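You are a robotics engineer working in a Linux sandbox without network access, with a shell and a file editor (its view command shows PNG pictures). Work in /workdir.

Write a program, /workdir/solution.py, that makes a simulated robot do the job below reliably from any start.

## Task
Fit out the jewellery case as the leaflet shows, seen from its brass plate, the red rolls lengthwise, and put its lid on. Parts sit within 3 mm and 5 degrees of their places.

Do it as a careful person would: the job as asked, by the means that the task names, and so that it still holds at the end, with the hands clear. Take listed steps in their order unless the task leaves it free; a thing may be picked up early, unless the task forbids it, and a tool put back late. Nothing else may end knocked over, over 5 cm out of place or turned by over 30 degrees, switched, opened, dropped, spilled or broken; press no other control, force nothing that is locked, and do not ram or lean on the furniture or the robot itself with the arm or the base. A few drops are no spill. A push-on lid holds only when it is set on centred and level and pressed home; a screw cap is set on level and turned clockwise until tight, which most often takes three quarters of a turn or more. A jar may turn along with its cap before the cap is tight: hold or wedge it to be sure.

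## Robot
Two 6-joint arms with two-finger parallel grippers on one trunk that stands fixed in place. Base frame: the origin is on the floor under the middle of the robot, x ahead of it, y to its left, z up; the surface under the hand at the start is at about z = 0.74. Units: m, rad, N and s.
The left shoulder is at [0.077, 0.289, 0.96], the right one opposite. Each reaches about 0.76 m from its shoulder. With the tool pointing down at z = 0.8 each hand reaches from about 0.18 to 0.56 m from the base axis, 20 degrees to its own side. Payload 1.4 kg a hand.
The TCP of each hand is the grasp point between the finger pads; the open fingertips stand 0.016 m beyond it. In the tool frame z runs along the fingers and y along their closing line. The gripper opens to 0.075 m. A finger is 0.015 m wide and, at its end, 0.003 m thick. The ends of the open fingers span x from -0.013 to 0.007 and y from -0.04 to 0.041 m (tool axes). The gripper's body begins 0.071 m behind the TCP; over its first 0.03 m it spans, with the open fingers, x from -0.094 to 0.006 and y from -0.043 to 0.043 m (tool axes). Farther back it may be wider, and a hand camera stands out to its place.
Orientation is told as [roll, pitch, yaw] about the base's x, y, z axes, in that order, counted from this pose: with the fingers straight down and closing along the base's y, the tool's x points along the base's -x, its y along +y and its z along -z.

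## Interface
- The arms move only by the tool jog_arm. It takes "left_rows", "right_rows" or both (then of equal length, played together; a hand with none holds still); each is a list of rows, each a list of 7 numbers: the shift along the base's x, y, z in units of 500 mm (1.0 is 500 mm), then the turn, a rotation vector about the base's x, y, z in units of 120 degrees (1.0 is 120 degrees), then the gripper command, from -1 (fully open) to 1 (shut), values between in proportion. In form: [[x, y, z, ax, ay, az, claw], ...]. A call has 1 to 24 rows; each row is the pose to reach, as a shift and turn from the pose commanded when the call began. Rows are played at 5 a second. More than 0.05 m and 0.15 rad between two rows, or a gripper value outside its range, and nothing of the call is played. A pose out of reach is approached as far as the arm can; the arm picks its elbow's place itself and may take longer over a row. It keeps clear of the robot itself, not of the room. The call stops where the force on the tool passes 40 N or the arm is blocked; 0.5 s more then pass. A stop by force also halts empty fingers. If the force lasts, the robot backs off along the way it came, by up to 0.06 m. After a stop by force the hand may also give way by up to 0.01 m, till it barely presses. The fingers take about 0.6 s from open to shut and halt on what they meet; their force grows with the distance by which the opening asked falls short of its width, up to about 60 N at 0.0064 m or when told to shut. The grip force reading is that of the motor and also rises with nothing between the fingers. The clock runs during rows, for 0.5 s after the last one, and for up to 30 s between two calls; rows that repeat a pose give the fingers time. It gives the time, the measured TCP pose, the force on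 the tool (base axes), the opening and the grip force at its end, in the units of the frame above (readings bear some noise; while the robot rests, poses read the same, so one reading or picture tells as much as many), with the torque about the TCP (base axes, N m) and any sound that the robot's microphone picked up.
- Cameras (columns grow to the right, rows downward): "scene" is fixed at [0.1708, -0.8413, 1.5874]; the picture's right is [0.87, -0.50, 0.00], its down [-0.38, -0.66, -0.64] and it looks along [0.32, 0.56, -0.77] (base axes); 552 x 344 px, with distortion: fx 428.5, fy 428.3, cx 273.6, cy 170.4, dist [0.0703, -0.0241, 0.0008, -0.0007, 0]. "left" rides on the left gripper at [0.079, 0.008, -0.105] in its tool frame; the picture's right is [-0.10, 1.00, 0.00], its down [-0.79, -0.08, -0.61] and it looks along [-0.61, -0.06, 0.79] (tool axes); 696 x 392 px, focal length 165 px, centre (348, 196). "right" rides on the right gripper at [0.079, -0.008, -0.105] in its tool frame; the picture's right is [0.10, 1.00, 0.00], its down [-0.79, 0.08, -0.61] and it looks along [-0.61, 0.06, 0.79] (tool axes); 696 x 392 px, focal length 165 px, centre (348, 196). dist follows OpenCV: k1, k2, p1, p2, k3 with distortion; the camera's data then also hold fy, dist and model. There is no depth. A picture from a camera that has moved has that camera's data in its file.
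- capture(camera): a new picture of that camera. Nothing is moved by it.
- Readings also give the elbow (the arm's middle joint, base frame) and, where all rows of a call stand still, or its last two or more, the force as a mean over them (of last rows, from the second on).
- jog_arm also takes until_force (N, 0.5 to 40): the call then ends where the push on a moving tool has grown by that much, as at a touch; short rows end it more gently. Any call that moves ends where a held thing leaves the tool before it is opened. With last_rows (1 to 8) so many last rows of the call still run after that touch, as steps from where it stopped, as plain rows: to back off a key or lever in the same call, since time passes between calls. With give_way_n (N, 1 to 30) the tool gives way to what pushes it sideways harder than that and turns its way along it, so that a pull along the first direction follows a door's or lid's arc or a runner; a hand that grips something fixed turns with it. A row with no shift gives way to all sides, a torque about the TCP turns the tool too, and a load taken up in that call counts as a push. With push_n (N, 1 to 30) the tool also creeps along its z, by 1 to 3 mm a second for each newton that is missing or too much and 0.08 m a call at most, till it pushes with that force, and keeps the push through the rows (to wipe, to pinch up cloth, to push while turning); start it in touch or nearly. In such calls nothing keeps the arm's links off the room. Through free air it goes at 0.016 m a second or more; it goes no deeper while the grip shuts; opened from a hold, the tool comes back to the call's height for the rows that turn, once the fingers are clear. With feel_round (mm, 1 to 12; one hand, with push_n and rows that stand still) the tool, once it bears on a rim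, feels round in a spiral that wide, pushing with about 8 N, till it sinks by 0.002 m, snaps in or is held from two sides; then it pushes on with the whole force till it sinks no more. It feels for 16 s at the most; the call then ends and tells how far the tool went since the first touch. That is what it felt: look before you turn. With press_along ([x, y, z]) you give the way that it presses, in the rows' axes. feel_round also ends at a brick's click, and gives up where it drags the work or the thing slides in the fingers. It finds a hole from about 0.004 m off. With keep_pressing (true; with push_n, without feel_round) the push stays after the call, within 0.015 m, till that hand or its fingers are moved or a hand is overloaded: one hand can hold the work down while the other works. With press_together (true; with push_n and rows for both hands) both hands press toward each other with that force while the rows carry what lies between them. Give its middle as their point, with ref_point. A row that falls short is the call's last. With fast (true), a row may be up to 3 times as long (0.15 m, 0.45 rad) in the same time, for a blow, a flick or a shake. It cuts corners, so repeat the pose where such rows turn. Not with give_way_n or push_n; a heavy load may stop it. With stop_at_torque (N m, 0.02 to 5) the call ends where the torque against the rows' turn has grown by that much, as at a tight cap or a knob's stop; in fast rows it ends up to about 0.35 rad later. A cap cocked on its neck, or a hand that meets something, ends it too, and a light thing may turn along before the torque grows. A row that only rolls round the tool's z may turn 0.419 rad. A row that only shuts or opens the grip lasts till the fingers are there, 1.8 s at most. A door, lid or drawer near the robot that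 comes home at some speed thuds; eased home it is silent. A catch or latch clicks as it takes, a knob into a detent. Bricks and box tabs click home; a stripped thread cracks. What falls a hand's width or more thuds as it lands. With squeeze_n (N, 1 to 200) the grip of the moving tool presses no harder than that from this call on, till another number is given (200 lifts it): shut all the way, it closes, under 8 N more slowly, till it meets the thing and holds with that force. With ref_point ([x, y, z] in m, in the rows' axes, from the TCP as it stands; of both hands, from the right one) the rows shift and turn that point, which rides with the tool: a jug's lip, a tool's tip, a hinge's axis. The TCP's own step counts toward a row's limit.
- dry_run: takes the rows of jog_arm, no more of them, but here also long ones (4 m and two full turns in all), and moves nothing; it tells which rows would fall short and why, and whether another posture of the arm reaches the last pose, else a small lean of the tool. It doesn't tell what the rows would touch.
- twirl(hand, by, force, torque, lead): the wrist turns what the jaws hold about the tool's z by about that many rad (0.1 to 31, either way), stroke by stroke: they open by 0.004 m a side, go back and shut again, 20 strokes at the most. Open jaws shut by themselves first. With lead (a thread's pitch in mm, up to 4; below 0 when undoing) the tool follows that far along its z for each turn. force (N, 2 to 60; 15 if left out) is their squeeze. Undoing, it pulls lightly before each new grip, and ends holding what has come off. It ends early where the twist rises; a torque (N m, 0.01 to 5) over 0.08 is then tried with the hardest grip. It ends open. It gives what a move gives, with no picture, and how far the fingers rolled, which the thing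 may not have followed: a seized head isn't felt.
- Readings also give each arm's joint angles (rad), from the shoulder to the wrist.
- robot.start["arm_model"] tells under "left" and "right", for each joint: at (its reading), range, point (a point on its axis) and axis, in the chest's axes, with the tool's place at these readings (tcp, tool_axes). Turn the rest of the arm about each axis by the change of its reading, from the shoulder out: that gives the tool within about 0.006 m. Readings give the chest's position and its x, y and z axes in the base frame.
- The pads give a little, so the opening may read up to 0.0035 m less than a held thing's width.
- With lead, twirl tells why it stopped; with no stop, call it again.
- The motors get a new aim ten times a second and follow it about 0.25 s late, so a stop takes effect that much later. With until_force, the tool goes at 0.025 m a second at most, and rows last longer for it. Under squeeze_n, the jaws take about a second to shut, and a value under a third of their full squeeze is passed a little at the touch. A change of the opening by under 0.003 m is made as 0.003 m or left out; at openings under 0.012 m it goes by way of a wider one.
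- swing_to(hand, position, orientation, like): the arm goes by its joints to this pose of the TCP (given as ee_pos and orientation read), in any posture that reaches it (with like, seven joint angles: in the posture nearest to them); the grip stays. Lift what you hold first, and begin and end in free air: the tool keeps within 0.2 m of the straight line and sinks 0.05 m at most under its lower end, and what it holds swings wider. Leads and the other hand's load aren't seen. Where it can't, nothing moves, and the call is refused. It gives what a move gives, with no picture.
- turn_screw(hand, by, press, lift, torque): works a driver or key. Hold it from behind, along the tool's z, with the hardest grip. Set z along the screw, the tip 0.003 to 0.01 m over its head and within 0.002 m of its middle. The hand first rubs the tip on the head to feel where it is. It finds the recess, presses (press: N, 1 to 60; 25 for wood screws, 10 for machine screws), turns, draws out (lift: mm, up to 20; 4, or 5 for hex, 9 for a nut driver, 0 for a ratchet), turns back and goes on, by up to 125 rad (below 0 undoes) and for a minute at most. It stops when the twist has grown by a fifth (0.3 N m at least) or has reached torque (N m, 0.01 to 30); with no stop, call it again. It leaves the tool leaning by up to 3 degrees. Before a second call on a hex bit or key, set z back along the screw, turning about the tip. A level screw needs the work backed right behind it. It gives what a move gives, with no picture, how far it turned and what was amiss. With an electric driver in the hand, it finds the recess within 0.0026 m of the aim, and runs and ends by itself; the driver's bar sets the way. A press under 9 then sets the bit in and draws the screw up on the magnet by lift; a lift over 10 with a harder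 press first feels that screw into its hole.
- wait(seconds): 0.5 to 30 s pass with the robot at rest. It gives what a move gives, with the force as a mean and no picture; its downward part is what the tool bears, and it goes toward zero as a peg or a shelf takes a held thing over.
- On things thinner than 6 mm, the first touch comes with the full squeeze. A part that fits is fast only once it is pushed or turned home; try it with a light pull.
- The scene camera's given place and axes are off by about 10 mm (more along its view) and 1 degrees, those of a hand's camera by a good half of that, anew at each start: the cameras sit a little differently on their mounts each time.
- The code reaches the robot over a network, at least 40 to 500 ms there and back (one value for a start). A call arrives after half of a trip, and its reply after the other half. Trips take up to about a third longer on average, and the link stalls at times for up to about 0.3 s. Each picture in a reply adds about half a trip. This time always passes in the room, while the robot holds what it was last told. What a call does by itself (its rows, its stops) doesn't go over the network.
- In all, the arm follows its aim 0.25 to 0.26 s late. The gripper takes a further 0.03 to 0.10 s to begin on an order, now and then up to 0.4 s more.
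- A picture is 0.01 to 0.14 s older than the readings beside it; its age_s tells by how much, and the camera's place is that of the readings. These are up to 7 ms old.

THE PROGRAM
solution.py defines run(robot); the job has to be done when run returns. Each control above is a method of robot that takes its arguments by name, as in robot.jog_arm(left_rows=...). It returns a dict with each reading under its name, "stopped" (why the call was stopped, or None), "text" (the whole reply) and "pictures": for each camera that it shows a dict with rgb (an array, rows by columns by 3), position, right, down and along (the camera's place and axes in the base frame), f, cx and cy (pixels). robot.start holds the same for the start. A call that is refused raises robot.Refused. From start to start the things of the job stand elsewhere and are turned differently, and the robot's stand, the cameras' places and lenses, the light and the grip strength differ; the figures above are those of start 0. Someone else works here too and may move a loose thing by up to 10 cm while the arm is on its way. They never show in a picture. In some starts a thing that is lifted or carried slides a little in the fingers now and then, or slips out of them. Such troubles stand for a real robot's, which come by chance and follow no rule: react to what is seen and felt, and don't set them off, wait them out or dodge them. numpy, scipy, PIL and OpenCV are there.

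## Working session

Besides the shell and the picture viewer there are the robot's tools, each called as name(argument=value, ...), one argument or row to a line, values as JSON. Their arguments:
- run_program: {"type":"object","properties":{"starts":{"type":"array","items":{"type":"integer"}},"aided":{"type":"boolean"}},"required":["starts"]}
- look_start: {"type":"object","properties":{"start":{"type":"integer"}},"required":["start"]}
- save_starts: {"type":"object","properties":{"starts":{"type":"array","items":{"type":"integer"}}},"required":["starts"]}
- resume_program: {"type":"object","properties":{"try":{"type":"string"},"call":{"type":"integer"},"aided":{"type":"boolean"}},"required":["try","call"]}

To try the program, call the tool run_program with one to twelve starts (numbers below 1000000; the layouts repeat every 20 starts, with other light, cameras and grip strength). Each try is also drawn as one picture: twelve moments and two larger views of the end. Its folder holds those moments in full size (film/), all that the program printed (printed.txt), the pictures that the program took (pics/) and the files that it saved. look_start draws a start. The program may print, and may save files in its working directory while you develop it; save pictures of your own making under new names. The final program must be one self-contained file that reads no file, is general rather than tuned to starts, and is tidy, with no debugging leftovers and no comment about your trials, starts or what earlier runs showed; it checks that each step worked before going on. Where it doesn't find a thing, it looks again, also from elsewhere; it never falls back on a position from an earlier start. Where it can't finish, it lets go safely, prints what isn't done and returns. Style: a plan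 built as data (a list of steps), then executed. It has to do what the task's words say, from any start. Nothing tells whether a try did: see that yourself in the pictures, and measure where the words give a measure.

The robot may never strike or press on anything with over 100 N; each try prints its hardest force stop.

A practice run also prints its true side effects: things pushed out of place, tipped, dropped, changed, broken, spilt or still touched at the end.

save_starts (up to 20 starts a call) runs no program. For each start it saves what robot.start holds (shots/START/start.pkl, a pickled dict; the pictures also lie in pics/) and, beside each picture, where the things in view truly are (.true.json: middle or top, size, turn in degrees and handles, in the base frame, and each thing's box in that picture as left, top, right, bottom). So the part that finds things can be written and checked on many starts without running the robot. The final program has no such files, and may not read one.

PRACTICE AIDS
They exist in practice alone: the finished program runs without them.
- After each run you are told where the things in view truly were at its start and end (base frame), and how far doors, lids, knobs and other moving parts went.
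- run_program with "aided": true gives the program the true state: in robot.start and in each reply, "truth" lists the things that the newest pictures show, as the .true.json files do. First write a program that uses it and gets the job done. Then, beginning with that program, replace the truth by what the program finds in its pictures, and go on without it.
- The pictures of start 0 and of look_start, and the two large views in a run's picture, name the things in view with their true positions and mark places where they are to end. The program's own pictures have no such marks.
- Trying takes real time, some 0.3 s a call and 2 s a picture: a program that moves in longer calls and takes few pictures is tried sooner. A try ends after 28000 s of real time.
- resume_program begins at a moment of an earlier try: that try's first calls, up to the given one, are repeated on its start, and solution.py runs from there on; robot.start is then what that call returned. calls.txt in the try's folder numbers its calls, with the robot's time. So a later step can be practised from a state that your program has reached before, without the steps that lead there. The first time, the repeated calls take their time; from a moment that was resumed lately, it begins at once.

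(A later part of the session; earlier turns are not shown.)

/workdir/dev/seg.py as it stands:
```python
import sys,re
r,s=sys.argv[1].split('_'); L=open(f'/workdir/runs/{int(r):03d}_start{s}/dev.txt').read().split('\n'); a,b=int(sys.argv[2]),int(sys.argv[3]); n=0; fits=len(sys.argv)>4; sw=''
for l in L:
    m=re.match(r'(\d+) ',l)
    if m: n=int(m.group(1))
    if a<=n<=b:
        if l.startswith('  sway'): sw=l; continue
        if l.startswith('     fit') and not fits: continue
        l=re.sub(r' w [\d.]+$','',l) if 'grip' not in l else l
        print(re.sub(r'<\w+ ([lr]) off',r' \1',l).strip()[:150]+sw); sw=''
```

run_program(
  starts=[20,22,23,26,28,32,33,35,37,39],
  aided=true,
)

```text
start 20: the program ran to its end; ended at 982 s after 445 calls; force stops 0; side effects: none; picture: runs/018_start20/film.png
truly, at the start (base frame, m): walnut jewellery case middle [0.523, -0.246, 0.755], turned 67.0 degrees; long divider middle [0.543, -0.001, 0.757], turned -75.0 degrees; short divider middle [0.466, -0.022, 0.757], turned -75.0 degrees; short divider middle [0.505, -0.012, 0.757], turned -75.0 degrees; red ring pad middle [0.332, 0.049, 0.757], turned 151.0 degrees; red ring pad middle [0.314, -0.506, 0.757], turned -25.0 degrees; green brooch cushion middle [0.431, 0.165, 0.757], turned 15.0 degrees; blue stud pad middle [0.335, -0.262, 0.757], turned -90.0 degrees; blue stud pad middle [0.318, -0.071, 0.757], turned -97.0 degrees; glazed case lid middle [0.59, -0.501, 0.764], turned -92.0 degrees; divider rack middle [0.505, -0.012, 0.746], turned -75.0 degrees
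truly, at the end (base frame, m): walnut jewellery case middle [0.523, -0.248, 0.755], turned 67.0 degrees; long divider middle [0.522, -0.248, 0.759], turned -113.0 degrees; short divider middle [0.511, -0.275, 0.759], turned 157.0 degrees; short divider middle [0.533, -0.221, 0.759], turned 157.0 degrees; red ring pad middle [0.517, -0.183, 0.764], turned -113.0 degrees; red ring pad middle [0.473, -0.291, 0.764], turned 67.0 degrees; green brooch cushion middle [0.494, -0.237, 0.764], turned -23.0 degrees; blue stud pad middle [0.528, -0.313, 0.764], turned -113.0 degrees; blue stud pad middle [0.572, -0.205, 0.764], turned 158.0 degrees; glazed case lid middle [0.523, -0.249, 0.787], turned -113.0 degrees; green reel middle [0.37, 0.65, 0.75], turned -80.0 degrees; yellow carton middle [0.48, 0.63, 0.751], turned -95.0 degrees; pink postal box right front ear middle [0.303, 0.782, 0.741], turned to -0.0 degrees (shut 90.0, open 0.0); pink postal box right side middle [0.393, 0.782, 0.741], turned to 0.0 degrees (shut 90.0, open 0.0); pink postal box right back ear middle [0.481, 0.782, 0.741], turned to 0.0 degrees (shut 90.0, open 0.0); pink postal box inner wall middle [0.256, 0.9, 0.741], turned to 0.0 degrees (shut 90.0, open 0.0)
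truly, parts that move: pink postal box right front ear turns from 90 (shut) to 0 (open) degrees: -0 at the start, -0 to -0 on the way, -0 at the end; pink postal box right side turns from 90 (shut) to 0 (open) degrees: 0 at the start, 0 to 0 on the way, 0 at the end; pink postal box right back ear turns from 90 (shut) to 0 (open) degrees: 0 at the start, 0 to 0 on the way, 0 at the end; pink postal box inner wall turns from 90 (shut) to 0 (open) degrees: 0 at the start, 0 to 0 on the way, 0 at the end; pink postal box front wall turns from 90 (shut) to 0 (open) degrees: -0 at the start, -0 to -0 on the way, -0 at the end
[101] Not yet home: the short divider stands 24 mm too high
[112] Not yet home: the short divider stands 23 mm too high
[123] Not yet home: the short divider stands 23 mm too high
[134] Not yet home: the short divider stands 23 mm too high
[258] Trying again: the green cushion did not go in

start 22: the program ran to its end; ended at 1111 s after 438 calls; force stops 0; side effects: none; picture: runs/018_start22/film.png
truly, at the start (base frame, m): walnut jewellery case middle [0.527, -0.156, 0.755], turned 84.0 degrees; long divider middle [0.558, 0.059, 0.757], turned -89.0 degrees; short divider middle [0.478, 0.058, 0.757], turned -89.0 degrees; short divider middle [0.518, 0.058, 0.757], turned -89.0 degrees; red ring pad middle [0.639, 0.178, 0.757], turned -148.0 degrees; red ring pad middle [0.298, -0.124, 0.757], turned -146.0 degrees; green brooch cushion middle [0.386, 0.052, 0.757], turned -121.0 degrees; blue stud pad middle [0.354, -0.301, 0.757], turned 127.0 degrees; blue stud pad middle [0.472, 0.233, 0.757], turned 127.0 degrees; glazed case lid middle [0.583, -0.509, 0.764], turned 107.0 degrees; divider rack middle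 [0.518, 0.058, 0.746], turned -89.0 degrees; leaflet middle [0.734, -0.099, 0.873], turned -86.0 degrees
truly, at the end (base frame, m): walnut jewellery case middle [0.539, -0.16, 0.755], turned 82.0 degrees; long divider middle [0.539, -0.161, 0.759], turned -98.0 degrees; short divider middle [0.535, -0.19, 0.759], turned 172.0 degrees; short divider middle [0.543, -0.131, 0.759], turned 172.0 degrees; red ring pad middle [0.516, -0.099, 0.764], turned 82.0 degrees; red ring pad middle [0.5, -0.215, 0.764], turned -98.0 degrees; green brooch cushion middle [0.509, -0.157, 0.764], turned 172.0 degrees; blue stud pad middle [0.559, -0.223, 0.764], turned 82.0 degrees; blue stud pad middle [0.575, -0.107, 0.764], turned 82.0 degrees; glazed case lid middle [0.539, -0.16, 0.787], turned 82.0 degrees; green reel middle [0.37, 0.7, 0.75], turned -80.0 degrees; yellow carton middle [0.48, 0.68, 0.751], turned -95.0 degrees; pink postal box right front ear middle [0.303, 0.832, 0.741], turned to -0.0 degrees (shut 90.0, open 0.0); pink postal box right side middle [0.393, 0.832, 0.741], turned to 0.0 degrees (shut 90.0, open 0.0)
truly, parts that move: pink postal box right front ear turns from 90 (shut) to 0 (open) degrees: -0 at the start, -0 to -0 on the way, -0 at the end; pink postal box right side turns from 90 (shut) to 0 (open) degrees: 0 at the start, 0 to 0 on the way, 0 at the end; pink postal box right back ear turns from 90 (shut) to 0 (open) degrees: 0 at the start, 0 to 0 on the way, 0 at the end
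[375] Trying again: the lid did not go in
[393] Trying again: the right arm does not reach [ 0.6 -0.1  0.9]

start 23: the program ran to its end; ended at 1184 s after 521 calls; force stops 0; side effects: none; picture: runs/018_start23/film.png
truly, at the start (base frame, m): walnut jewellery case middle [0.431, -0.143, 0.755], turned -96.0 degrees; long divider middle [0.612, 0.123, 0.757], turned -101.0 degrees; short divider middle [0.533, 0.137, 0.757], turned -101.0 degrees; short divider middle [0.573, 0.13, 0.757], turned -101.0 degrees; red ring pad middle [0.39, 0.177, 0.757], turned 120.0 degrees; red ring pad middle [0.257, -0.204, 0.757], turned -128.0 degrees; green brooch cushion middle [0.269, 0.09, 0.757], turned 100.0 degrees; blue stud pad middle [0.337, -0.379, 0.757], turned -45.0 degrees; blue stud pad middle [0.557, -0.154, 0.757], turned 93.0 degrees; glazed case lid middle [0.518, -0.405, 0.764], turned 82.0 degrees; divider rack middle [0.573, 0.13, 0.746], turned -101.0 degrees
truly, at the end (base frame, m): walnut jewellery case middle [0.431, -0.144, 0.755], turned -96.0 degrees; long divider middle [0.431, -0.144, 0.759], turned -96.0 degrees; short divider middle [0.434, -0.114, 0.759], turned -6.0 degrees; short divider middle [0.428, -0.173, 0.759], turned -6.0 degrees; red ring pad middle [0.39, 0.177, 0.757], turned 120.0 degrees; red ring pad middle [0.257, -0.204, 0.757], turned -128.0 degrees; green brooch cushion middle [0.458, -0.147, 0.775], turned -6.0 degrees; blue stud pad middle [0.337, -0.379, 0.757], turned -45.0 degrees; blue stud pad middle [0.557, -0.154, 0.757], turned 93.0 degrees; glazed case lid middle [0.518, -0.405, 0.764], turned 82.0 degrees; green reel middle [0.32, 0.75, 0.75], turned -80.0 degrees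; yellow carton middle [0.43, 0.73, 0.751], turned -95.0 degrees; pink postal box right front ear middle [0.253, 0.882, 0.741], turned to -0.0 degrees (shut 90.0, open 0.0); pink postal box right side middle [0.343, 0.882, 0.741], turned to 0.0 degrees (shut 90.0, open 0.0)
truly, parts that move: pink postal box right front ear turns from 90 (shut) to 0 (open) degrees: -0 at the start, -0 to -0 on the way, -0 at the end; pink postal box right side turns from 90 (shut) to 0 (open) degrees: 0 at the start, 0 to 0 on the way, 0 at the end
[183] Not yet home: the green cushion stands 8 mm too high
[221] Trying again: the green cushion did not go in
[267] Trying again: the green cushion did not go in
[313] Trying again: the green cushion did not go in
[360] Trying again: the green cushion did not go in
[404] Trying again: the green cushion is not seen at its place
[419] Trying again: the fingers shut to 62 mm on the green cushion
[434] Trying again: the fingers shut to 62 mm on the green cushion
[449] Trying again: the fingers shut to 62 mm on the green cushion
[464] Trying again: the fingers shut to 63 mm on the green cushion
[483] Trying again: the fingers shut to 63 mm on the green cushion
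[511] Trying again: the fingers shut to 62 mm on the green cushion
[520] Stopped: the green cushion could not be fitted. Not done: fit the green cushion, back middle; fit the red pad, back left; fit the red pad, back right;

start 26: the program ran to its end; ended at 837 s after 343 calls; force stops 0; side effects: none; picture: runs/018_start26/film.png
truly, at the start (base frame, m): walnut jewellery case middle [0.523, -0.14, 0.755], turned 151.0 degrees; long divider middle [0.553, 0.134, 0.757], turned -84.0 degrees; short divider middle [0.474, 0.126, 0.757], turned -84.0 degrees; short divider middle [0.514, 0.13, 0.757], turned -84.0 degrees; red ring pad middle [0.346, 0.136, 0.757], turned -154.0 degrees; red ring pad middle [0.384, -0.305, 0.757], turned 60.0 degrees; green brooch cushion middle [0.389, 0.023, 0.757], turned -92.0 degrees; blue stud pad middle [0.339, -0.194, 0.757], turned -16.0 degrees; blue stud pad middle [0.347, -0.073, 0.757], turned 44.0 degrees; glazed case lid middle [0.498, -0.492, 0.764], turned 165.0 degrees; green reel middle [0.37, 0.7, 0.75], turned -80.0 degrees; divider rack middle [0.514, 0.13, 0.746], turned -84.0 degrees; yellow carton middle [0.48, 0.68, 0.751], turned -95.0 degrees
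truly, at the end (base frame, m): walnut jewellery case middle [0.519, -0.136, 0.755], turned 151.0 degrees; long divider middle [0.519, -0.137, 0.759], turned -29.0 degrees; short divider middle [0.544, -0.151, 0.759], turned -119.0 degrees; short divider middle [0.493, -0.123, 0.759], turned 61.0 degrees; red ring pad middle [0.454, -0.134, 0.764], turned 151.0 degrees; red ring pad middle [0.555, -0.191, 0.764], turned -29.0 degrees; green brooch cushion middle [0.504, -0.163, 0.764], turned -119.0 degrees; blue stud pad middle [0.585, -0.14, 0.764], turned -29.0 degrees; blue stud pad middle [0.482, -0.083, 0.764], turned 61.0 degrees; glazed case lid middle [0.52, -0.137, 0.787], turned 151.0 degrees; green reel middle [0.37, 0.7, 0.75], turned -80.0 degrees; yellow carton middle [0.48, 0.68, 0.751], turned -95.0 degrees; pink postal box right front ear middle [0.303, 0.832, 0.741], turned to -0.0 degrees (shut 90.0, open 0.0); pink postal box right side middle [0.393, 0.832, 0.741], turned to 0.0 degrees (shut 90.0, open 0.0); pink postal box right back ear middle [0.481, 0.832, 0.741], turned to 0.0 degrees (shut 90.0, open 0.0)
truly, parts that move: pink postal box right front ear turns from 90 (shut) to 0 (open) degrees: -0 at the start, -0 to -0 on the way, -0 at the end; pink postal box right side turns from 90 (shut) to 0 (open) degrees: 0 at the start, 0 to 0 on the way, 0 at the end; pink postal box right back ear turns from 90 (shut) to 0 (open) degrees: 0 at the start, 0 to 0 on the way, 0 at the end
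[54] Not yet home: the long divider stands 17 mm too high
[65] Not yet home: the long divider stands 17 mm too high
[103] Not yet home: the short divider stands 17 mm too high
[114] Not yet home: the short divider stands 17 mm too high
[173] Not yet home: the short divider stands 17 mm too high

start 28: the program ran to its end; ended at 893 s after 375 calls; force stops 0; side effects: none; picture: runs/018_start28/film.png
truly, at the start (base frame, m): walnut jewellery case middle [0.519, -0.17, 0.755], turned 7.0 degrees; long divider middle [0.578, 0.091, 0.757], turned -58.0 degrees; short divider middle [0.511, 0.049, 0.757], turned -58.0 degrees; short divider middle [0.544, 0.07, 0.757], turned -58.0 degrees; red ring pad middle [0.404, 0.224, 0.757], turned -105.0 degrees; red ring pad middle [0.322, -0.155, 0.757], turned 176.0 degrees; green brooch cushion middle [0.341, 0.076, 0.757], turned 66.0 degrees; blue stud pad middle [0.33, -0.239, 0.757], turned -161.0 degrees; blue stud pad middle [0.317, -0.024, 0.757], turned -39.0 degrees; glazed case lid middle [0.506, -0.392, 0.764], turned 90.0 degrees; divider rack middle [0.544, 0.07, 0.746], turned -58.0 degrees
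truly, at the end (base frame, m): walnut jewellery case middle [0.52, -0.167, 0.755], turned 8.0 degrees; long divider middle [0.52, -0.166, 0.759], turned -173.0 degrees; short divider middle [0.491, -0.17, 0.759], turned -83.0 degrees; short divider middle [0.549, -0.162, 0.759], turned -82.0 degrees; red ring pad middle [0.575, -0.128, 0.764], turned -172.0 degrees; red ring pad middle [0.459, -0.145, 0.764], turned -172.0 degrees; green brooch cushion middle [0.517, -0.137, 0.764], turned 7.0 degrees; blue stud pad middle [0.466, -0.203, 0.764], turned -173.0 degrees; blue stud pad middle [0.581, -0.188, 0.764], turned -82.0 degrees; glazed case lid middle [0.521, -0.165, 0.787], turned -172.0 degrees; green reel middle [0.37, 0.8, 0.75], turned -80.0 degrees; yellow carton middle [0.48, 0.78, 0.751], turned -95.0 degrees
[74] Not yet home: the long divider stands 17 mm too high
[175] Not yet home: the short divider stands 16 mm too high

start 32: the program ran to its end; ended at 719 s after 296 calls; force stops 0; side effects: none; picture: runs/018_start32/film.png
truly, at the start (base frame, m): walnut jewellery case middle [0.496, -0.229, 0.755], turned -174.0 degrees; long divider middle [0.569, -0.001, 0.757], turned -80.0 degrees; short divider middle [0.491, -0.015, 0.757], turned -80.0 degrees; short divider middle [0.53, -0.008, 0.757], turned -80.0 degrees; red ring pad middle [0.375, -0.014, 0.757], turned 144.0 degrees; red ring pad middle [0.325, -0.283, 0.757], turned 99.0 degrees; green brooch cushion middle [0.408, 0.136, 0.757], turned 55.0 degrees; blue stud pad middle [0.426, -0.533, 0.757], turned -108.0 degrees; blue stud pad middle [0.339, -0.43, 0.757], turned 64.0 degrees; glazed case lid middle [0.534, -0.403, 0.764], turned -178.0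 degrees; green reel middle [0.37, 0.6, 0.75], turned -80.0 degrees; yellow carton middle [0.48, 0.58, 0.751], turned -95.0 degrees; pink postal box right front ear middle [0.303, 0.732, 0.741], turned to -0.0 degrees (shut 90.0, open 0.0); divider rack middle [0.53, -0.008, 0.746], turned -80.0 degrees; pink postal box right side middle [0.393, 0.732, 0.741], turned to 0.0 degrees (shut 90.0, open 0.0)
truly, at the end (base frame, m): walnut jewellery case middle [0.496, -0.229, 0.755], turned -174.0 degrees; long divider middle [0.496, -0.23, 0.759], turned -174.0 degrees; short divider middle [0.525, -0.226, 0.759], turned -84.0 degrees; short divider middle [0.467, -0.233, 0.759], turned -84.0 degrees; red ring pad middle [0.441, -0.265, 0.764], turned -174.0 degrees; red ring pad middle [0.558, -0.253, 0.764], turned -174.0 degrees; green brooch cushion middle [0.499, -0.259, 0.764], turned 6.0 degrees; blue stud pad middle [0.433, -0.207, 0.764], turned -84.0 degrees; blue stud pad middle [0.551, -0.194, 0.764], turned 95.0 degrees; glazed case lid middle [0.495, -0.23, 0.787], turned -174.0 degrees; green reel middle [0.37, 0.6, 0.75], turned -80.0 degrees; pink postal box right front ear middle [0.303, 0.732, 0.741], turned to -0.0 degrees (shut 90.0, open 0.0); yellow carton middle [0.48, 0.58, 0.751], turned -95.0 degrees; pink postal box right side middle [0.393, 0.732, 0.741], turned to 0.0 degrees (shut 90.0, open 0.0); pink postal box right back ear middle [0.481, 0.732, 0.741], turned to 0.0 degrees (shut 90.0, open 0.0); pink postal box inner wall middle [0.256, 0.85, 0.741], turned to 0.0 degrees (shut 90.0, open 0.0)
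truly, parts that move: pink postal box right front ear turns from 90 (shut) to 0 (open) degrees: -0 at the start, -0 to -0 on the way, -0 at the end; pink postal box right side turns from 90 (shut) to 0 (open) degrees: 0 at the start, 0 to 0 on the way, 0 at the end; pink postal box right back ear turns from 90 (shut) to 0 (open) degrees: 0 at the start, 0 to 0 on the way, 0 at the end; pink postal box inner wall turns from 90 (shut) to 0 (open) degrees: 0 at the start, 0 to 0 on the way, 0 at the end; pink postal box wall top turns from 90 (shut) to 0 (open) degrees: -0 at the start, -0 to -0 on the way, -0 at the end; pink postal box front wall turns from 90 (shut) to 0 (open) degrees: -0 at the start, -0 to -0 on the way, -0 at the end
[102] Not yet home: the short divider stands 17 mm too high

start 33: the program ran to its end; ended at 754 s after 312 calls; force stops 0; side effects: none; picture: runs/018_start33/film.png
truly, at the start (base frame, m): walnut jewellery case middle [0.524, -0.09, 0.755], turned -74.0 degrees; long divider middle [0.594, 0.257, 0.757], turned -54.0 degrees; short divider middle [0.529, 0.21, 0.757], turned -54.0 degrees; short divider middle [0.561, 0.234, 0.757], turned -54.0 degrees; red ring pad middle [0.369, -0.053, 0.757], turned 156.0 degrees; red ring pad middle [0.356, -0.213, 0.757], turned -27.0 degrees; green brooch cushion middle [0.355, 0.252, 0.757], turned -122.0 degrees; blue stud pad middle [0.41, -0.353, 0.757], turned 45.0 degrees; blue stud pad middle [0.407, 0.127, 0.757], turned 160.0 degrees; glazed case lid middle [0.629, -0.401, 0.764], turned 70.0 degrees; green reel middle [0.42, 0.8, 0.75], turned -80.0 degrees; yellow carton middle [0.53, 0.78, 0.751], turned -95.0 degrees; pink postal box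 right front ear middle [0.353, 0.932, 0.741], turned to -0.0 degrees (shut 90.0, open 0.0)
truly, at the end (base frame, m): walnut jewellery case middle [0.527, -0.092, 0.755], turned -74.0 degrees; long divider middle [0.528, -0.092, 0.759], turned -74.0 degrees; short divider middle [0.519, -0.064, 0.759], turned 16.0 degrees; short divider middle [0.536, -0.12, 0.759], turned 16.0 degrees; red ring pad middle [0.572, -0.141, 0.764], turned 106.0 degrees; red ring pad middle [0.539, -0.027, 0.764], turned -74.0 degrees; green brooch cushion middle [0.555, -0.084, 0.764], turned -164.0 degrees; blue stud pad middle [0.482, -0.044, 0.764], turned 17.0 degrees; blue stud pad middle [0.516, -0.157, 0.764], turned 107.0 degrees; glazed case lid middle [0.528, -0.093, 0.787], turned 106.0 degrees
truly, parts that move: pink postal box right front ear turns from 90 (shut) to 0 (open) degrees: -0 at the start, -0 to -0 on the way, -0 at the end
[54] Not yet home: the long divider stands 17 mm too high
[135] Not yet home: the short divider stands 17 mm too high

start 35: the program ran to its end; ended at 1199 s after 453 calls; force stops 0; side effects: none; picture: runs/018_start35/film.png
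truly, at the start (base frame, m): walnut jewellery case middle [0.526, -0.191, 0.755], turned 2.0 degrees; long divider middle [0.616, 0.076, 0.757], turned -112.0 degrees; short divider middle [0.542, 0.106, 0.757], turned -112.0 degrees; short divider middle [0.579, 0.091, 0.757], turned -112.0 degrees; red ring pad middle [0.435, 0.003, 0.757], turned 35.0 degrees; red ring pad middle [0.342, -0.206, 0.757], turned 100.0 degrees; green brooch cushion middle [0.348, 0.218, 0.757], turned -74.0 degrees; blue stud pad middle [0.382, -0.433, 0.757], turned -178.0 degrees; blue stud pad middle [0.338, -0.073, 0.757], turned 12.0 degrees; glazed case lid middle [0.516, -0.411, 0.764], turned -91.0 degrees; divider rack middle [0.579, 0.091, 0.746], turned -112.0 degrees
truly, at the end (base frame, m): walnut jewellery case middle [0.532, -0.186, 0.755], turned 2.0 degrees; long divider middle [0.532, -0.186, 0.759], turned -178.0 degrees; short divider middle [0.503, -0.187, 0.759], turned -88.0 degrees; short divider middle [0.562, -0.185, 0.759], turned -88.0 degrees; red ring pad middle [0.59, -0.153, 0.764], turned 2.0 degrees; red ring pad middle [0.472, -0.159, 0.764], turned 2.0 degrees; green brooch cushion middle [0.531, -0.157, 0.764], turned 92.0 degrees; blue stud pad middle [0.475, -0.218, 0.764], turned -88.0 degrees; blue stud pad middle [0.592, -0.213, 0.764], turned 2.0 degrees; glazed case lid middle [0.533, -0.185, 0.787], turned 2.0 degrees; green reel middle [0.37, 0.75, 0.75], turned -80.0 degrees; yellow carton middle [0.48, 0.73, 0.751], turned -95.0 degrees; pink postal box right front ear middle [0.303, 0.882, 0.741], turned to -0.0 degrees (shut 90.0, open 0.0); pink postal box right side middle [0.393, 0.882, 0.741], turned to 0.0 degrees (shut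 90.0, open 0.0)
truly, parts that move: pink postal box right front ear turns from 90 (shut) to 0 (open) degrees: -0 at the start, -0 to -0 on the way, -0 at the end; pink postal box right side turns from 90 (shut) to 0 (open) degrees: 0 at the start, 0 to 0 on the way, 0 at the end
[41] Trying again: the fingers shut to 17 mm on the long divider
[143] Not yet home: the short divider stands 16 mm too high
[192] Trying again: the green cushion did not go in
[234] Trying again: the green cushion did not go in
[397] Not yet home: the lid stands 7 mm too high
[422] Not yet home: the lid stands 6 mm too high

start 37: the program ran to its end; ended at 901 s after 386 calls; force stops 0; side effects: none; picture: runs/018_start37/film.png
truly, at the start (base frame, m): walnut jewellery case middle [0.522, -0.141, 0.755], turned -36.0 degrees; long divider middle [0.54, 0.124, 0.757], turned -72.0 degrees; short divider middle [0.464, 0.1, 0.757], turned -72.0 degrees; short divider middle [0.502, 0.112, 0.757], turned -72.0 degrees; red ring pad middle [0.325, 0.088, 0.757], turned -14.0 degrees; red ring pad middle [0.481, -0.374, 0.757], turned 114.0 degrees; green brooch cushion middle [0.674, 0.171, 0.757], turned 148.0 degrees; blue stud pad middle [0.345, -0.371, 0.757], turned -72.0 degrees; blue stud pad middle [0.317, -0.086, 0.757], turned -153.0 degrees; glazed case lid middle [0.679, -0.467, 0.764], turned -6.0 degrees; green reel middle [0.37, 0.7, 0.75], turned -80.0 degrees; yellow carton middle [0.48, 0.68, 0.751], turned -95.0 degrees; divider rack middle [0.502, 0.112, 0.746], turned -72.0 degrees
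truly, at the end (base frame, m): walnut jewellery case middle [0.53, -0.144, 0.755], turned -36.0 degrees; long divider middle [0.531, -0.144, 0.759], turned -36.0 degrees; short divider middle [0.507, -0.127, 0.759], turned -125.0 degrees; short divider middle [0.555, -0.161, 0.759], turned -126.0 degrees; red ring pad middle [0.596, -0.155, 0.764], turned -36.0 degrees; red ring pad middle [0.5, -0.085, 0.764], turned 144.0 degrees; green brooch cushion middle [0.547, -0.12, 0.764], turned -125.0 degrees; blue stud pad middle [0.466, -0.134, 0.764], turned -36.0 degrees; blue stud pad middle [0.562, -0.203, 0.764], turned 144.0 degrees; glazed case lid middle [0.532, -0.144, 0.787], turned -36.0 degrees; green reel middle [0.37, 0.7, 0.75], turned -80.0 degrees; yellow carton middle [0.48, 0.68, 0.751], turned -95.0 degrees; pink postal box right front ear middle [0.303, 0.832, 0.741], turned to -0.0 degrees (shut 90.0, open 0.0); pink postal box right side middle [0.393, 0.832, 0.741], turned to 0.0 degrees (shut 90.0, open 0.0); pink postal box right back ear middle [0.481, 0.832, 0.741], turned to 0.0 degrees (shut 90.0, open 0.0)
truly, parts that move: pink postal box right front ear turns from 90 (shut) to 0 (open) degrees: -0 at the start, -0 to -0 on the way, -0 at the end; pink postal box right side turns from 90 (shut) to 0 (open) degrees: 0 at the start, 0 to 0 on the way, 0 at the end; pink postal box right back ear turns from 90 (shut) to 0 (open) degrees: 0 at the start, 0 to 0 on the way, 0 at the end
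[81] Not yet home: the short divider stands 16 mm too high
[344] Trying again: the case is not to be found

start 39: the program did not end by itself; ended at 642 s after 291 calls; force stops 0; side effects: jc lid is still touched; picture: runs/018_start39/film.png
truly, at the start (base frame, m): walnut jewellery case middle [0.503, -0.167, 0.755], turned -138.0 degrees; long divider middle [0.524, 0.105, 0.757], turned -127.0 degrees; short divider middle [0.459, 0.153, 0.757], turned -127.0 degrees; short divider middle [0.491, 0.129, 0.757], turned -127.0 degrees; red ring pad middle [0.317, 0.238, 0.757], turned 66.0 degrees; red ring pad middle [0.313, -0.338, 0.757], turned -169.0 degrees; green brooch cushion middle [0.374, 0.139, 0.757], turned -83.0 degrees; blue stud pad middle [0.307, -0.236, 0.757], turned -174.0 degrees; blue stud pad middle [0.298, 0.013, 0.757], turned -15.0 degrees; glazed case lid middle [0.456, -0.487, 0.764], turned 74.0 degrees; divider rack middle [0.491, 0.129, 0.746], turned -127.0 degrees
truly, at the end (base frame, m): walnut jewellery case middle [0.502, -0.167, 0.755], turned -139.0 degrees; long divider middle [0.502, -0.168, 0.759], turned -139.0 degrees; short divider middle [0.524, -0.149, 0.759], turned 131.0 degrees; short divider middle [0.48, -0.187, 0.759], turned 131.0 degrees; red ring pad middle [0.476, -0.228, 0.764], turned 41.0 degrees; red ring pad middle [0.566, -0.151, 0.764], turned -139.0 degrees; green brooch cushion middle [0.522, -0.19, 0.764], turned -139.0 degrees; blue stud pad middle [0.528, -0.107, 0.764], turned -139.0 degrees; blue stud pad middle [0.44, -0.184, 0.764], turned -139.0 degrees; glazed case lid middle [0.509, -0.163, 0.866], turned 55.0 degrees; leaflet middle [0.771,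 -0.19, 0.873], turned -92.0 degrees; divider rack middle [0.493, 0.127, 0.746], turned -127.0 degrees; green reel middle [0.37, 0.75, 0.75], turned -80.0 degrees; yellow carton middle [0.48, 0.73, 0.751], turned -95.0 degrees; pink postal box right front ear middle [0.303, 0.882, 0.741], turned to -0.0 degrees (shut 90.0, open 0.0)
truly, parts that move: pink postal box right front ear turns from 90 (shut) to 0 (open) degrees: -0 at the start, -0 to -0 on the way, -0 at the end
[53] Not yet home: the long divider stands 16 mm too high
[112] Not yet home: the short divider stands 17 mm too high
```

```bash
cd /workdir; ls -la runs/018_start39 | head; tail -5 runs/018_start39/printed.txt; tail -12 runs/018_start39/dev.txt | cut -c1-160; tail -3 runs/018_start39/calls.txt; grep -h "^cpu" runs/018*/dev.txt
```

```text
total 1548
drwxr-xr-x  4 agent agent    4096 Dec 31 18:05 .
drwxr-xr-x 80 agent agent    4096 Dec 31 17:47 ..
-rw-r--r--  1 agent agent    5678 Jan  1  1970 calls.txt
-rw-r--r--  1 agent agent   35994 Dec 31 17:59 dev.txt
drwxr-xr-x  2 agent agent    4096 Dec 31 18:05 film
-rw-r--r--  1 agent agent 1419010 Jan  1  1970 film.png
drwxr-xr-x  2 agent agent    4096 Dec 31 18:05 pics
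-rw-r--r--  1 agent agent     118 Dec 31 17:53 printed.txt
-rw-r--r--  1 agent agent   93117 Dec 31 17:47 solution.py
[53] Not yet home: the long divider stands 16 mm too high
[112] Not yet home: the short divider stands 17 mm too high
285 grip<take r tip [-0.9 -0.9 30.8] F [0 0 1] w 18.7
286 take<attempt r off [244.6 211.0 42.7 | 1.5 1.7 -147.0] h 39.1 46.3 F [-1  1 -3] w 18.7
287 look check_hold<take TRUE centre [242.4 213.3  33.6] yaw 33 tilt 0
     fit lid 0.78/151 d [0.4 -0.4 -0.1 | -0.6 -0.4 0.1]
     fit lid 0.77/150 d [0.4 -0.4 -0.2 | -0.6 -0.4 0.1]
     learnt r [-0.3 -3.5 -4.6  0.8 -0.1 -2. ] [ 7.5 22.7 14.9]
288 carry<hover r off [17.6 -53.3 101.3 | -3.6 -0.6 -0.1] h 98.0 104.6 F [ 1  0 -1] w 18.7
289 look look<hover TRUE centre [ 17.3 -54.8  93.6] yaw 0 tilt 3
     fit lid 0.74/143 d [0.5 -0.1 -0.1 | 0.0 -0.1 0.0] off [18.0 -53.5 101.1 | -3.6 -0.7 -0.1]
     fit lid 0.74/143 d [0.5 -0.1 -0.1 | 0.0 -0.1 0.0] off [18.0 -53.5 101.1 | -3.6 -0.7 -0.1]
     fit* 289 case 0.96/24 d [-0.4 1.4 1.1 | 0.1 -0.1 0.1]
290 look_from<find_again r off [7.7 3.1 87.3 | 6.5 -0.6 13.9] h 97.3 77.2 F [-3 -1 -3] w 18.7
289 637.9 s capture
290 641.5 s jog_arm
291 641.6 s capture
cpu 66.964896901
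cpu 72.133129413
cpu 94.491097188
cpu 61.268049842
cpu 68.69479856
cpu 64.863803669
cpu 65.354496978
cpu 70.057540038
cpu 82.96305694
```

```bash
cd /workdir; python dev/seg.py 18_23 170 221 f | grep -v "settle\|shake_to\|relax\|fit\*\|take<\|learnt" | cut -c1-120
```

```text
170 look look<hover TRUE centre [ 1.  -4.8 63.7] yaw 0 tilt 8
fit green cushion 0.98/59 d [-0.6 0.3 0.1 | 0.3 0.4 -0.1] off [2.6 1.3 59.8 | 6.5 -6.4 -0.5]
fit green cushion 0.95/58 d [-0.7 1.0 -0.4 | 1.7 0.4 -0.3] off [2.7 2.1 59.4 | 7.9 -6.3 -0.6]
171 line_up r [1.1 1.4 42.4 | 7.1 -7.6 -0.4] h 35.7 49.2 F [-2  0 -1]
173 look look<line_up TRUE centre [ 6.6 -0.2 48.7] yaw 1 tilt 11
fit green cushion 0.93/56 d [-0.3 0.9 0.1 | 0.7 -0.1 -0.1] off [9.4 7.1 44.4 | 8.9 -9.4 -0.3]
fit green cushion 0.93/57 d [-0.5 1.9 -0.6 | 2.9 0.1 0.0] off [9.3 8.2 43.8 | 11.1 -9.1 0.0]
174 lower r [1.5 2.8 23.1 | 7.5 -6.9 -0.2] h 16.5 29.7 F [-2 -1  1]
176 press r [-0.9 1.2 24.3 | 7.1 -6.4 -0.3] h 18.1 30.5 F [1 1 0]
177 press r [-8.2 -4.2 19.6 | 3.4 -2.4 -0.1] h 16.9 22.3 F [-3 -2  3]
178 press r [-8.5 -4.2 18.5 | 1.5 -0.5 -0.1] h 17.5 19.4 F [-3 -2  5]
179 press r [-8.1 -3.7 18.3 | -0.5 1.8 0.1] h 19.3 17.2 F [-4 -2  5]
RESULT green True  h 19.3 17.2
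181 grip r [-6.6 -5.0 19.5 | -0.3 1.7 -0.2] h 20.4 18.6 F [1 1 0] w 66.0
182 rise<let_go r tip [ -5.2  -4.5 101.8] F [-2 -1 -1]
183 look is_home<comes_home TRUE centre [-6.5 -9.6 24.7] yaw 1 tilt 0
fit green cushion 0.91/61 d [-8.8 0.7 8.0 | -0.0 -0.2 0.8] off [-8.8 0.7 8.0 | -0.0 -0.2 0.8]
## Not yet home: the green cushion stands 8 mm too high
RESULT out False [-8.8 0.7 8.0 | -0.0 -0.2 0.8]
plan right cost 5.1 lean [  0. -10.] head 0 part [448.8 -154.4 754.4 | 0.2 -0.2 -6.8] spot False
184 approach<attempt r tip [ 0.5  0.8 69.4] F [-1  0 -2]
185 look approach<attempt TRUE centre [-6.5 -9.6 24.7] yaw 1 tilt 0
189 grip<take r tip [ 2.6  0.1 20.3] F [0 0 0] w 52.4
190 take r [-8.5 -7.5 81.0 | -1.3 12.0 -0.7] h 87.2 74.9 F [3 1 0]
191 look check_hold<take TRUE centre [-6.6 -8.6 82.7] yaw 1 tilt 1
fit green cushion 0.74/46 d [-0.1 0.0 -0.4 | -0.1 -1.1 0.1] off [-8.7 -7.5 80.6 | -1.4 10.9 -0.5]
fit green cushion 0.86/54 d [3.2 0.3 -1.6 | 0.3 -11.6 0.6] off [-5.7 -7.3 78.8 | -1.0 0.4 0.0]
192 carry r [0.8 0.2 58.1 | 6.0 -6.3 -0.3] h 52.4 63.8 F [-1  0 -2]
193 look look<hover TRUE centre [-3.1 -4.2 61.7] yaw 1 tilt 10
fit green cushion 0.75/47 d [0.1 0.3 -0.3 | 0.1 -0.1 0.7] off [0.9 0.5 57.8 | 6.0 -6.5 0.5]
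fit green cushion 0.73/45 d [0.5 0.2 -0.6 | -0.0 -1.4 0.6] off [1.3 0.4 57.6 | 5.9 -7.7 0.2]
194 line_up r [3.5 2.3 44.4 | 7.3 -8.1 0.4] h 37.3 51.5 F [1 0 0]
196 look look<line_up TRUE centre [ 2.4  1.4 48.7] yaw 1 tilt 13
fit green cushion 0.55/34 d [-0.1 -0.0 0.3 | 0.6 -0.1 0.1] off [7.5 4.8 45.0 | 8.4 -9.0 0.4]
fit green cushion 0.61/38 d [-0.9 -0.8 1.6 | 0.5 -1.1 -0.0] off [6.5 3.9 46.1 | 8.3 -10.0 0.1]
200 lower r [-0.9 2.8 26.1 | 7.5 -6.6 0.1] h 19.7 32.6 F [-2 -1  1]
202 press r [-10.6 -6.8 26.2 | 5.2 -4.8 -0.0] h 21.6 30.8 F [ 1  0 -1]
203 press r [-6.8 -4.4 22.5 | 3.3 -2.8 0.4] h 19.7 25.3 F [-2 -1  3]
204 press r [-7.7 -6.0 20.1 | 1.0 -0.1 0.4] h 19.5 20.6 F [-4 -2  3]
205 press r [-7.2 -4.5 19.6 | -0.8 1.5 0.2] h 20.7 18.5 F [-6 -2  3]
RESULT green False  h 20.7 18.5
207 rise r [-4.6 -4.2 58.8 | -0.7 1.1 0.2] h 59.6 58.0 F [3 0 1]
208 carry r [1.3 0.4 58.5 | 6.1 -6.4 -0.5] h 52.7 64.3 F [ 4  2 -1]
209 look look<hover TRUE centre [-1.3 -2.  62.7] yaw 0 tilt 9
fit green cushion 0.79/49 d [1.0 0.7 -0.2 | -0.1 -0.4 0.2] off [2.3 1.2 58.5 | 6.0 -6.8 -0.3]
fit green cushion 0.77/48 d [1.5 0.7 -0.4 | -0.1 -1.9 0.2] off [2.8 1.1 58.3 | 6.0 -8.3 -0.4]
210 line_up r [1.7 2.3 41.6 | 7.0 -7.5 -0.3] h 34.9 48.2 F [ 2  0 -1]
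212 look look<line_up TRUE centre [ 3.3  2.5 46.7] yaw 0 tilt 12
fit green cushion 0.63/39 d [0.4 0.5 -0.6 | 0.4 -0.1 0.4] off [8.6 6.7 41.1 | 8.3 -8.8 0.5]
fit green cushion 0.63/40 d [0.5 0.5 -0.9 | 0.5 -0.2 0.2] off [8.8 6.7 40.8 | 8.4 -8.9 0.4]
214 lower r [2.6 3.6 26.5 | 7.1 -6.9 0.1] h 20.0 33.0 F [-2  0  1]
216 press r [-8.5 -4.2 26.6 | 5.4 -4.7 -0.0] h 21.9 31.2 F [0 0 0]
217 press r [-11.2 -5.7 20.8 | 3.1 -1.9 0.2] h 18.5 23.1 F [-5 -2  1]
218 press r [-11.1 -6.1 19.0 | 0.7 0.4 0.3] h 18.9 19.1 F [-1  0  4]
219 press r [-10.0 -5.0 18.7 | -1.0 2.5 0.2] h 20.3 17.1 F [-6 -3  5]
RESULT green False  h 20.3 17.1
221 rise r [-7.9 -6.1 56.6 | -0.7 2.0 -0.1] h 57.8 55.3 F [4 2 0]
## Trying again: the green cushion did not go in
```

```bash
cd /workdir; wc -l src/*.py dev/hooks.py; ls runs | tail -15; free -m
```

```text
  145 src/a_geom.py
  172 src/b_shapes.py
  209 src/c_vision.py
  296 src/d_arm.py
  231 src/e_plan.py
  268 src/f_bench.py
  365 src/g_job.py
   50 src/h_main.py
   88 dev/hooks.py
 1824 total
017_start17
017_start18
017_start19
017_start3
017_start8
018_start20
018_start22
018_start23
018_start26
018_start28
018_start32
018_start33
018_start35
018_start37
018_start39
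               total        used        free      shared  buff/cache   available
Mem:            3984         346        3615          13         248        3638
Swap:              0           0           0
```

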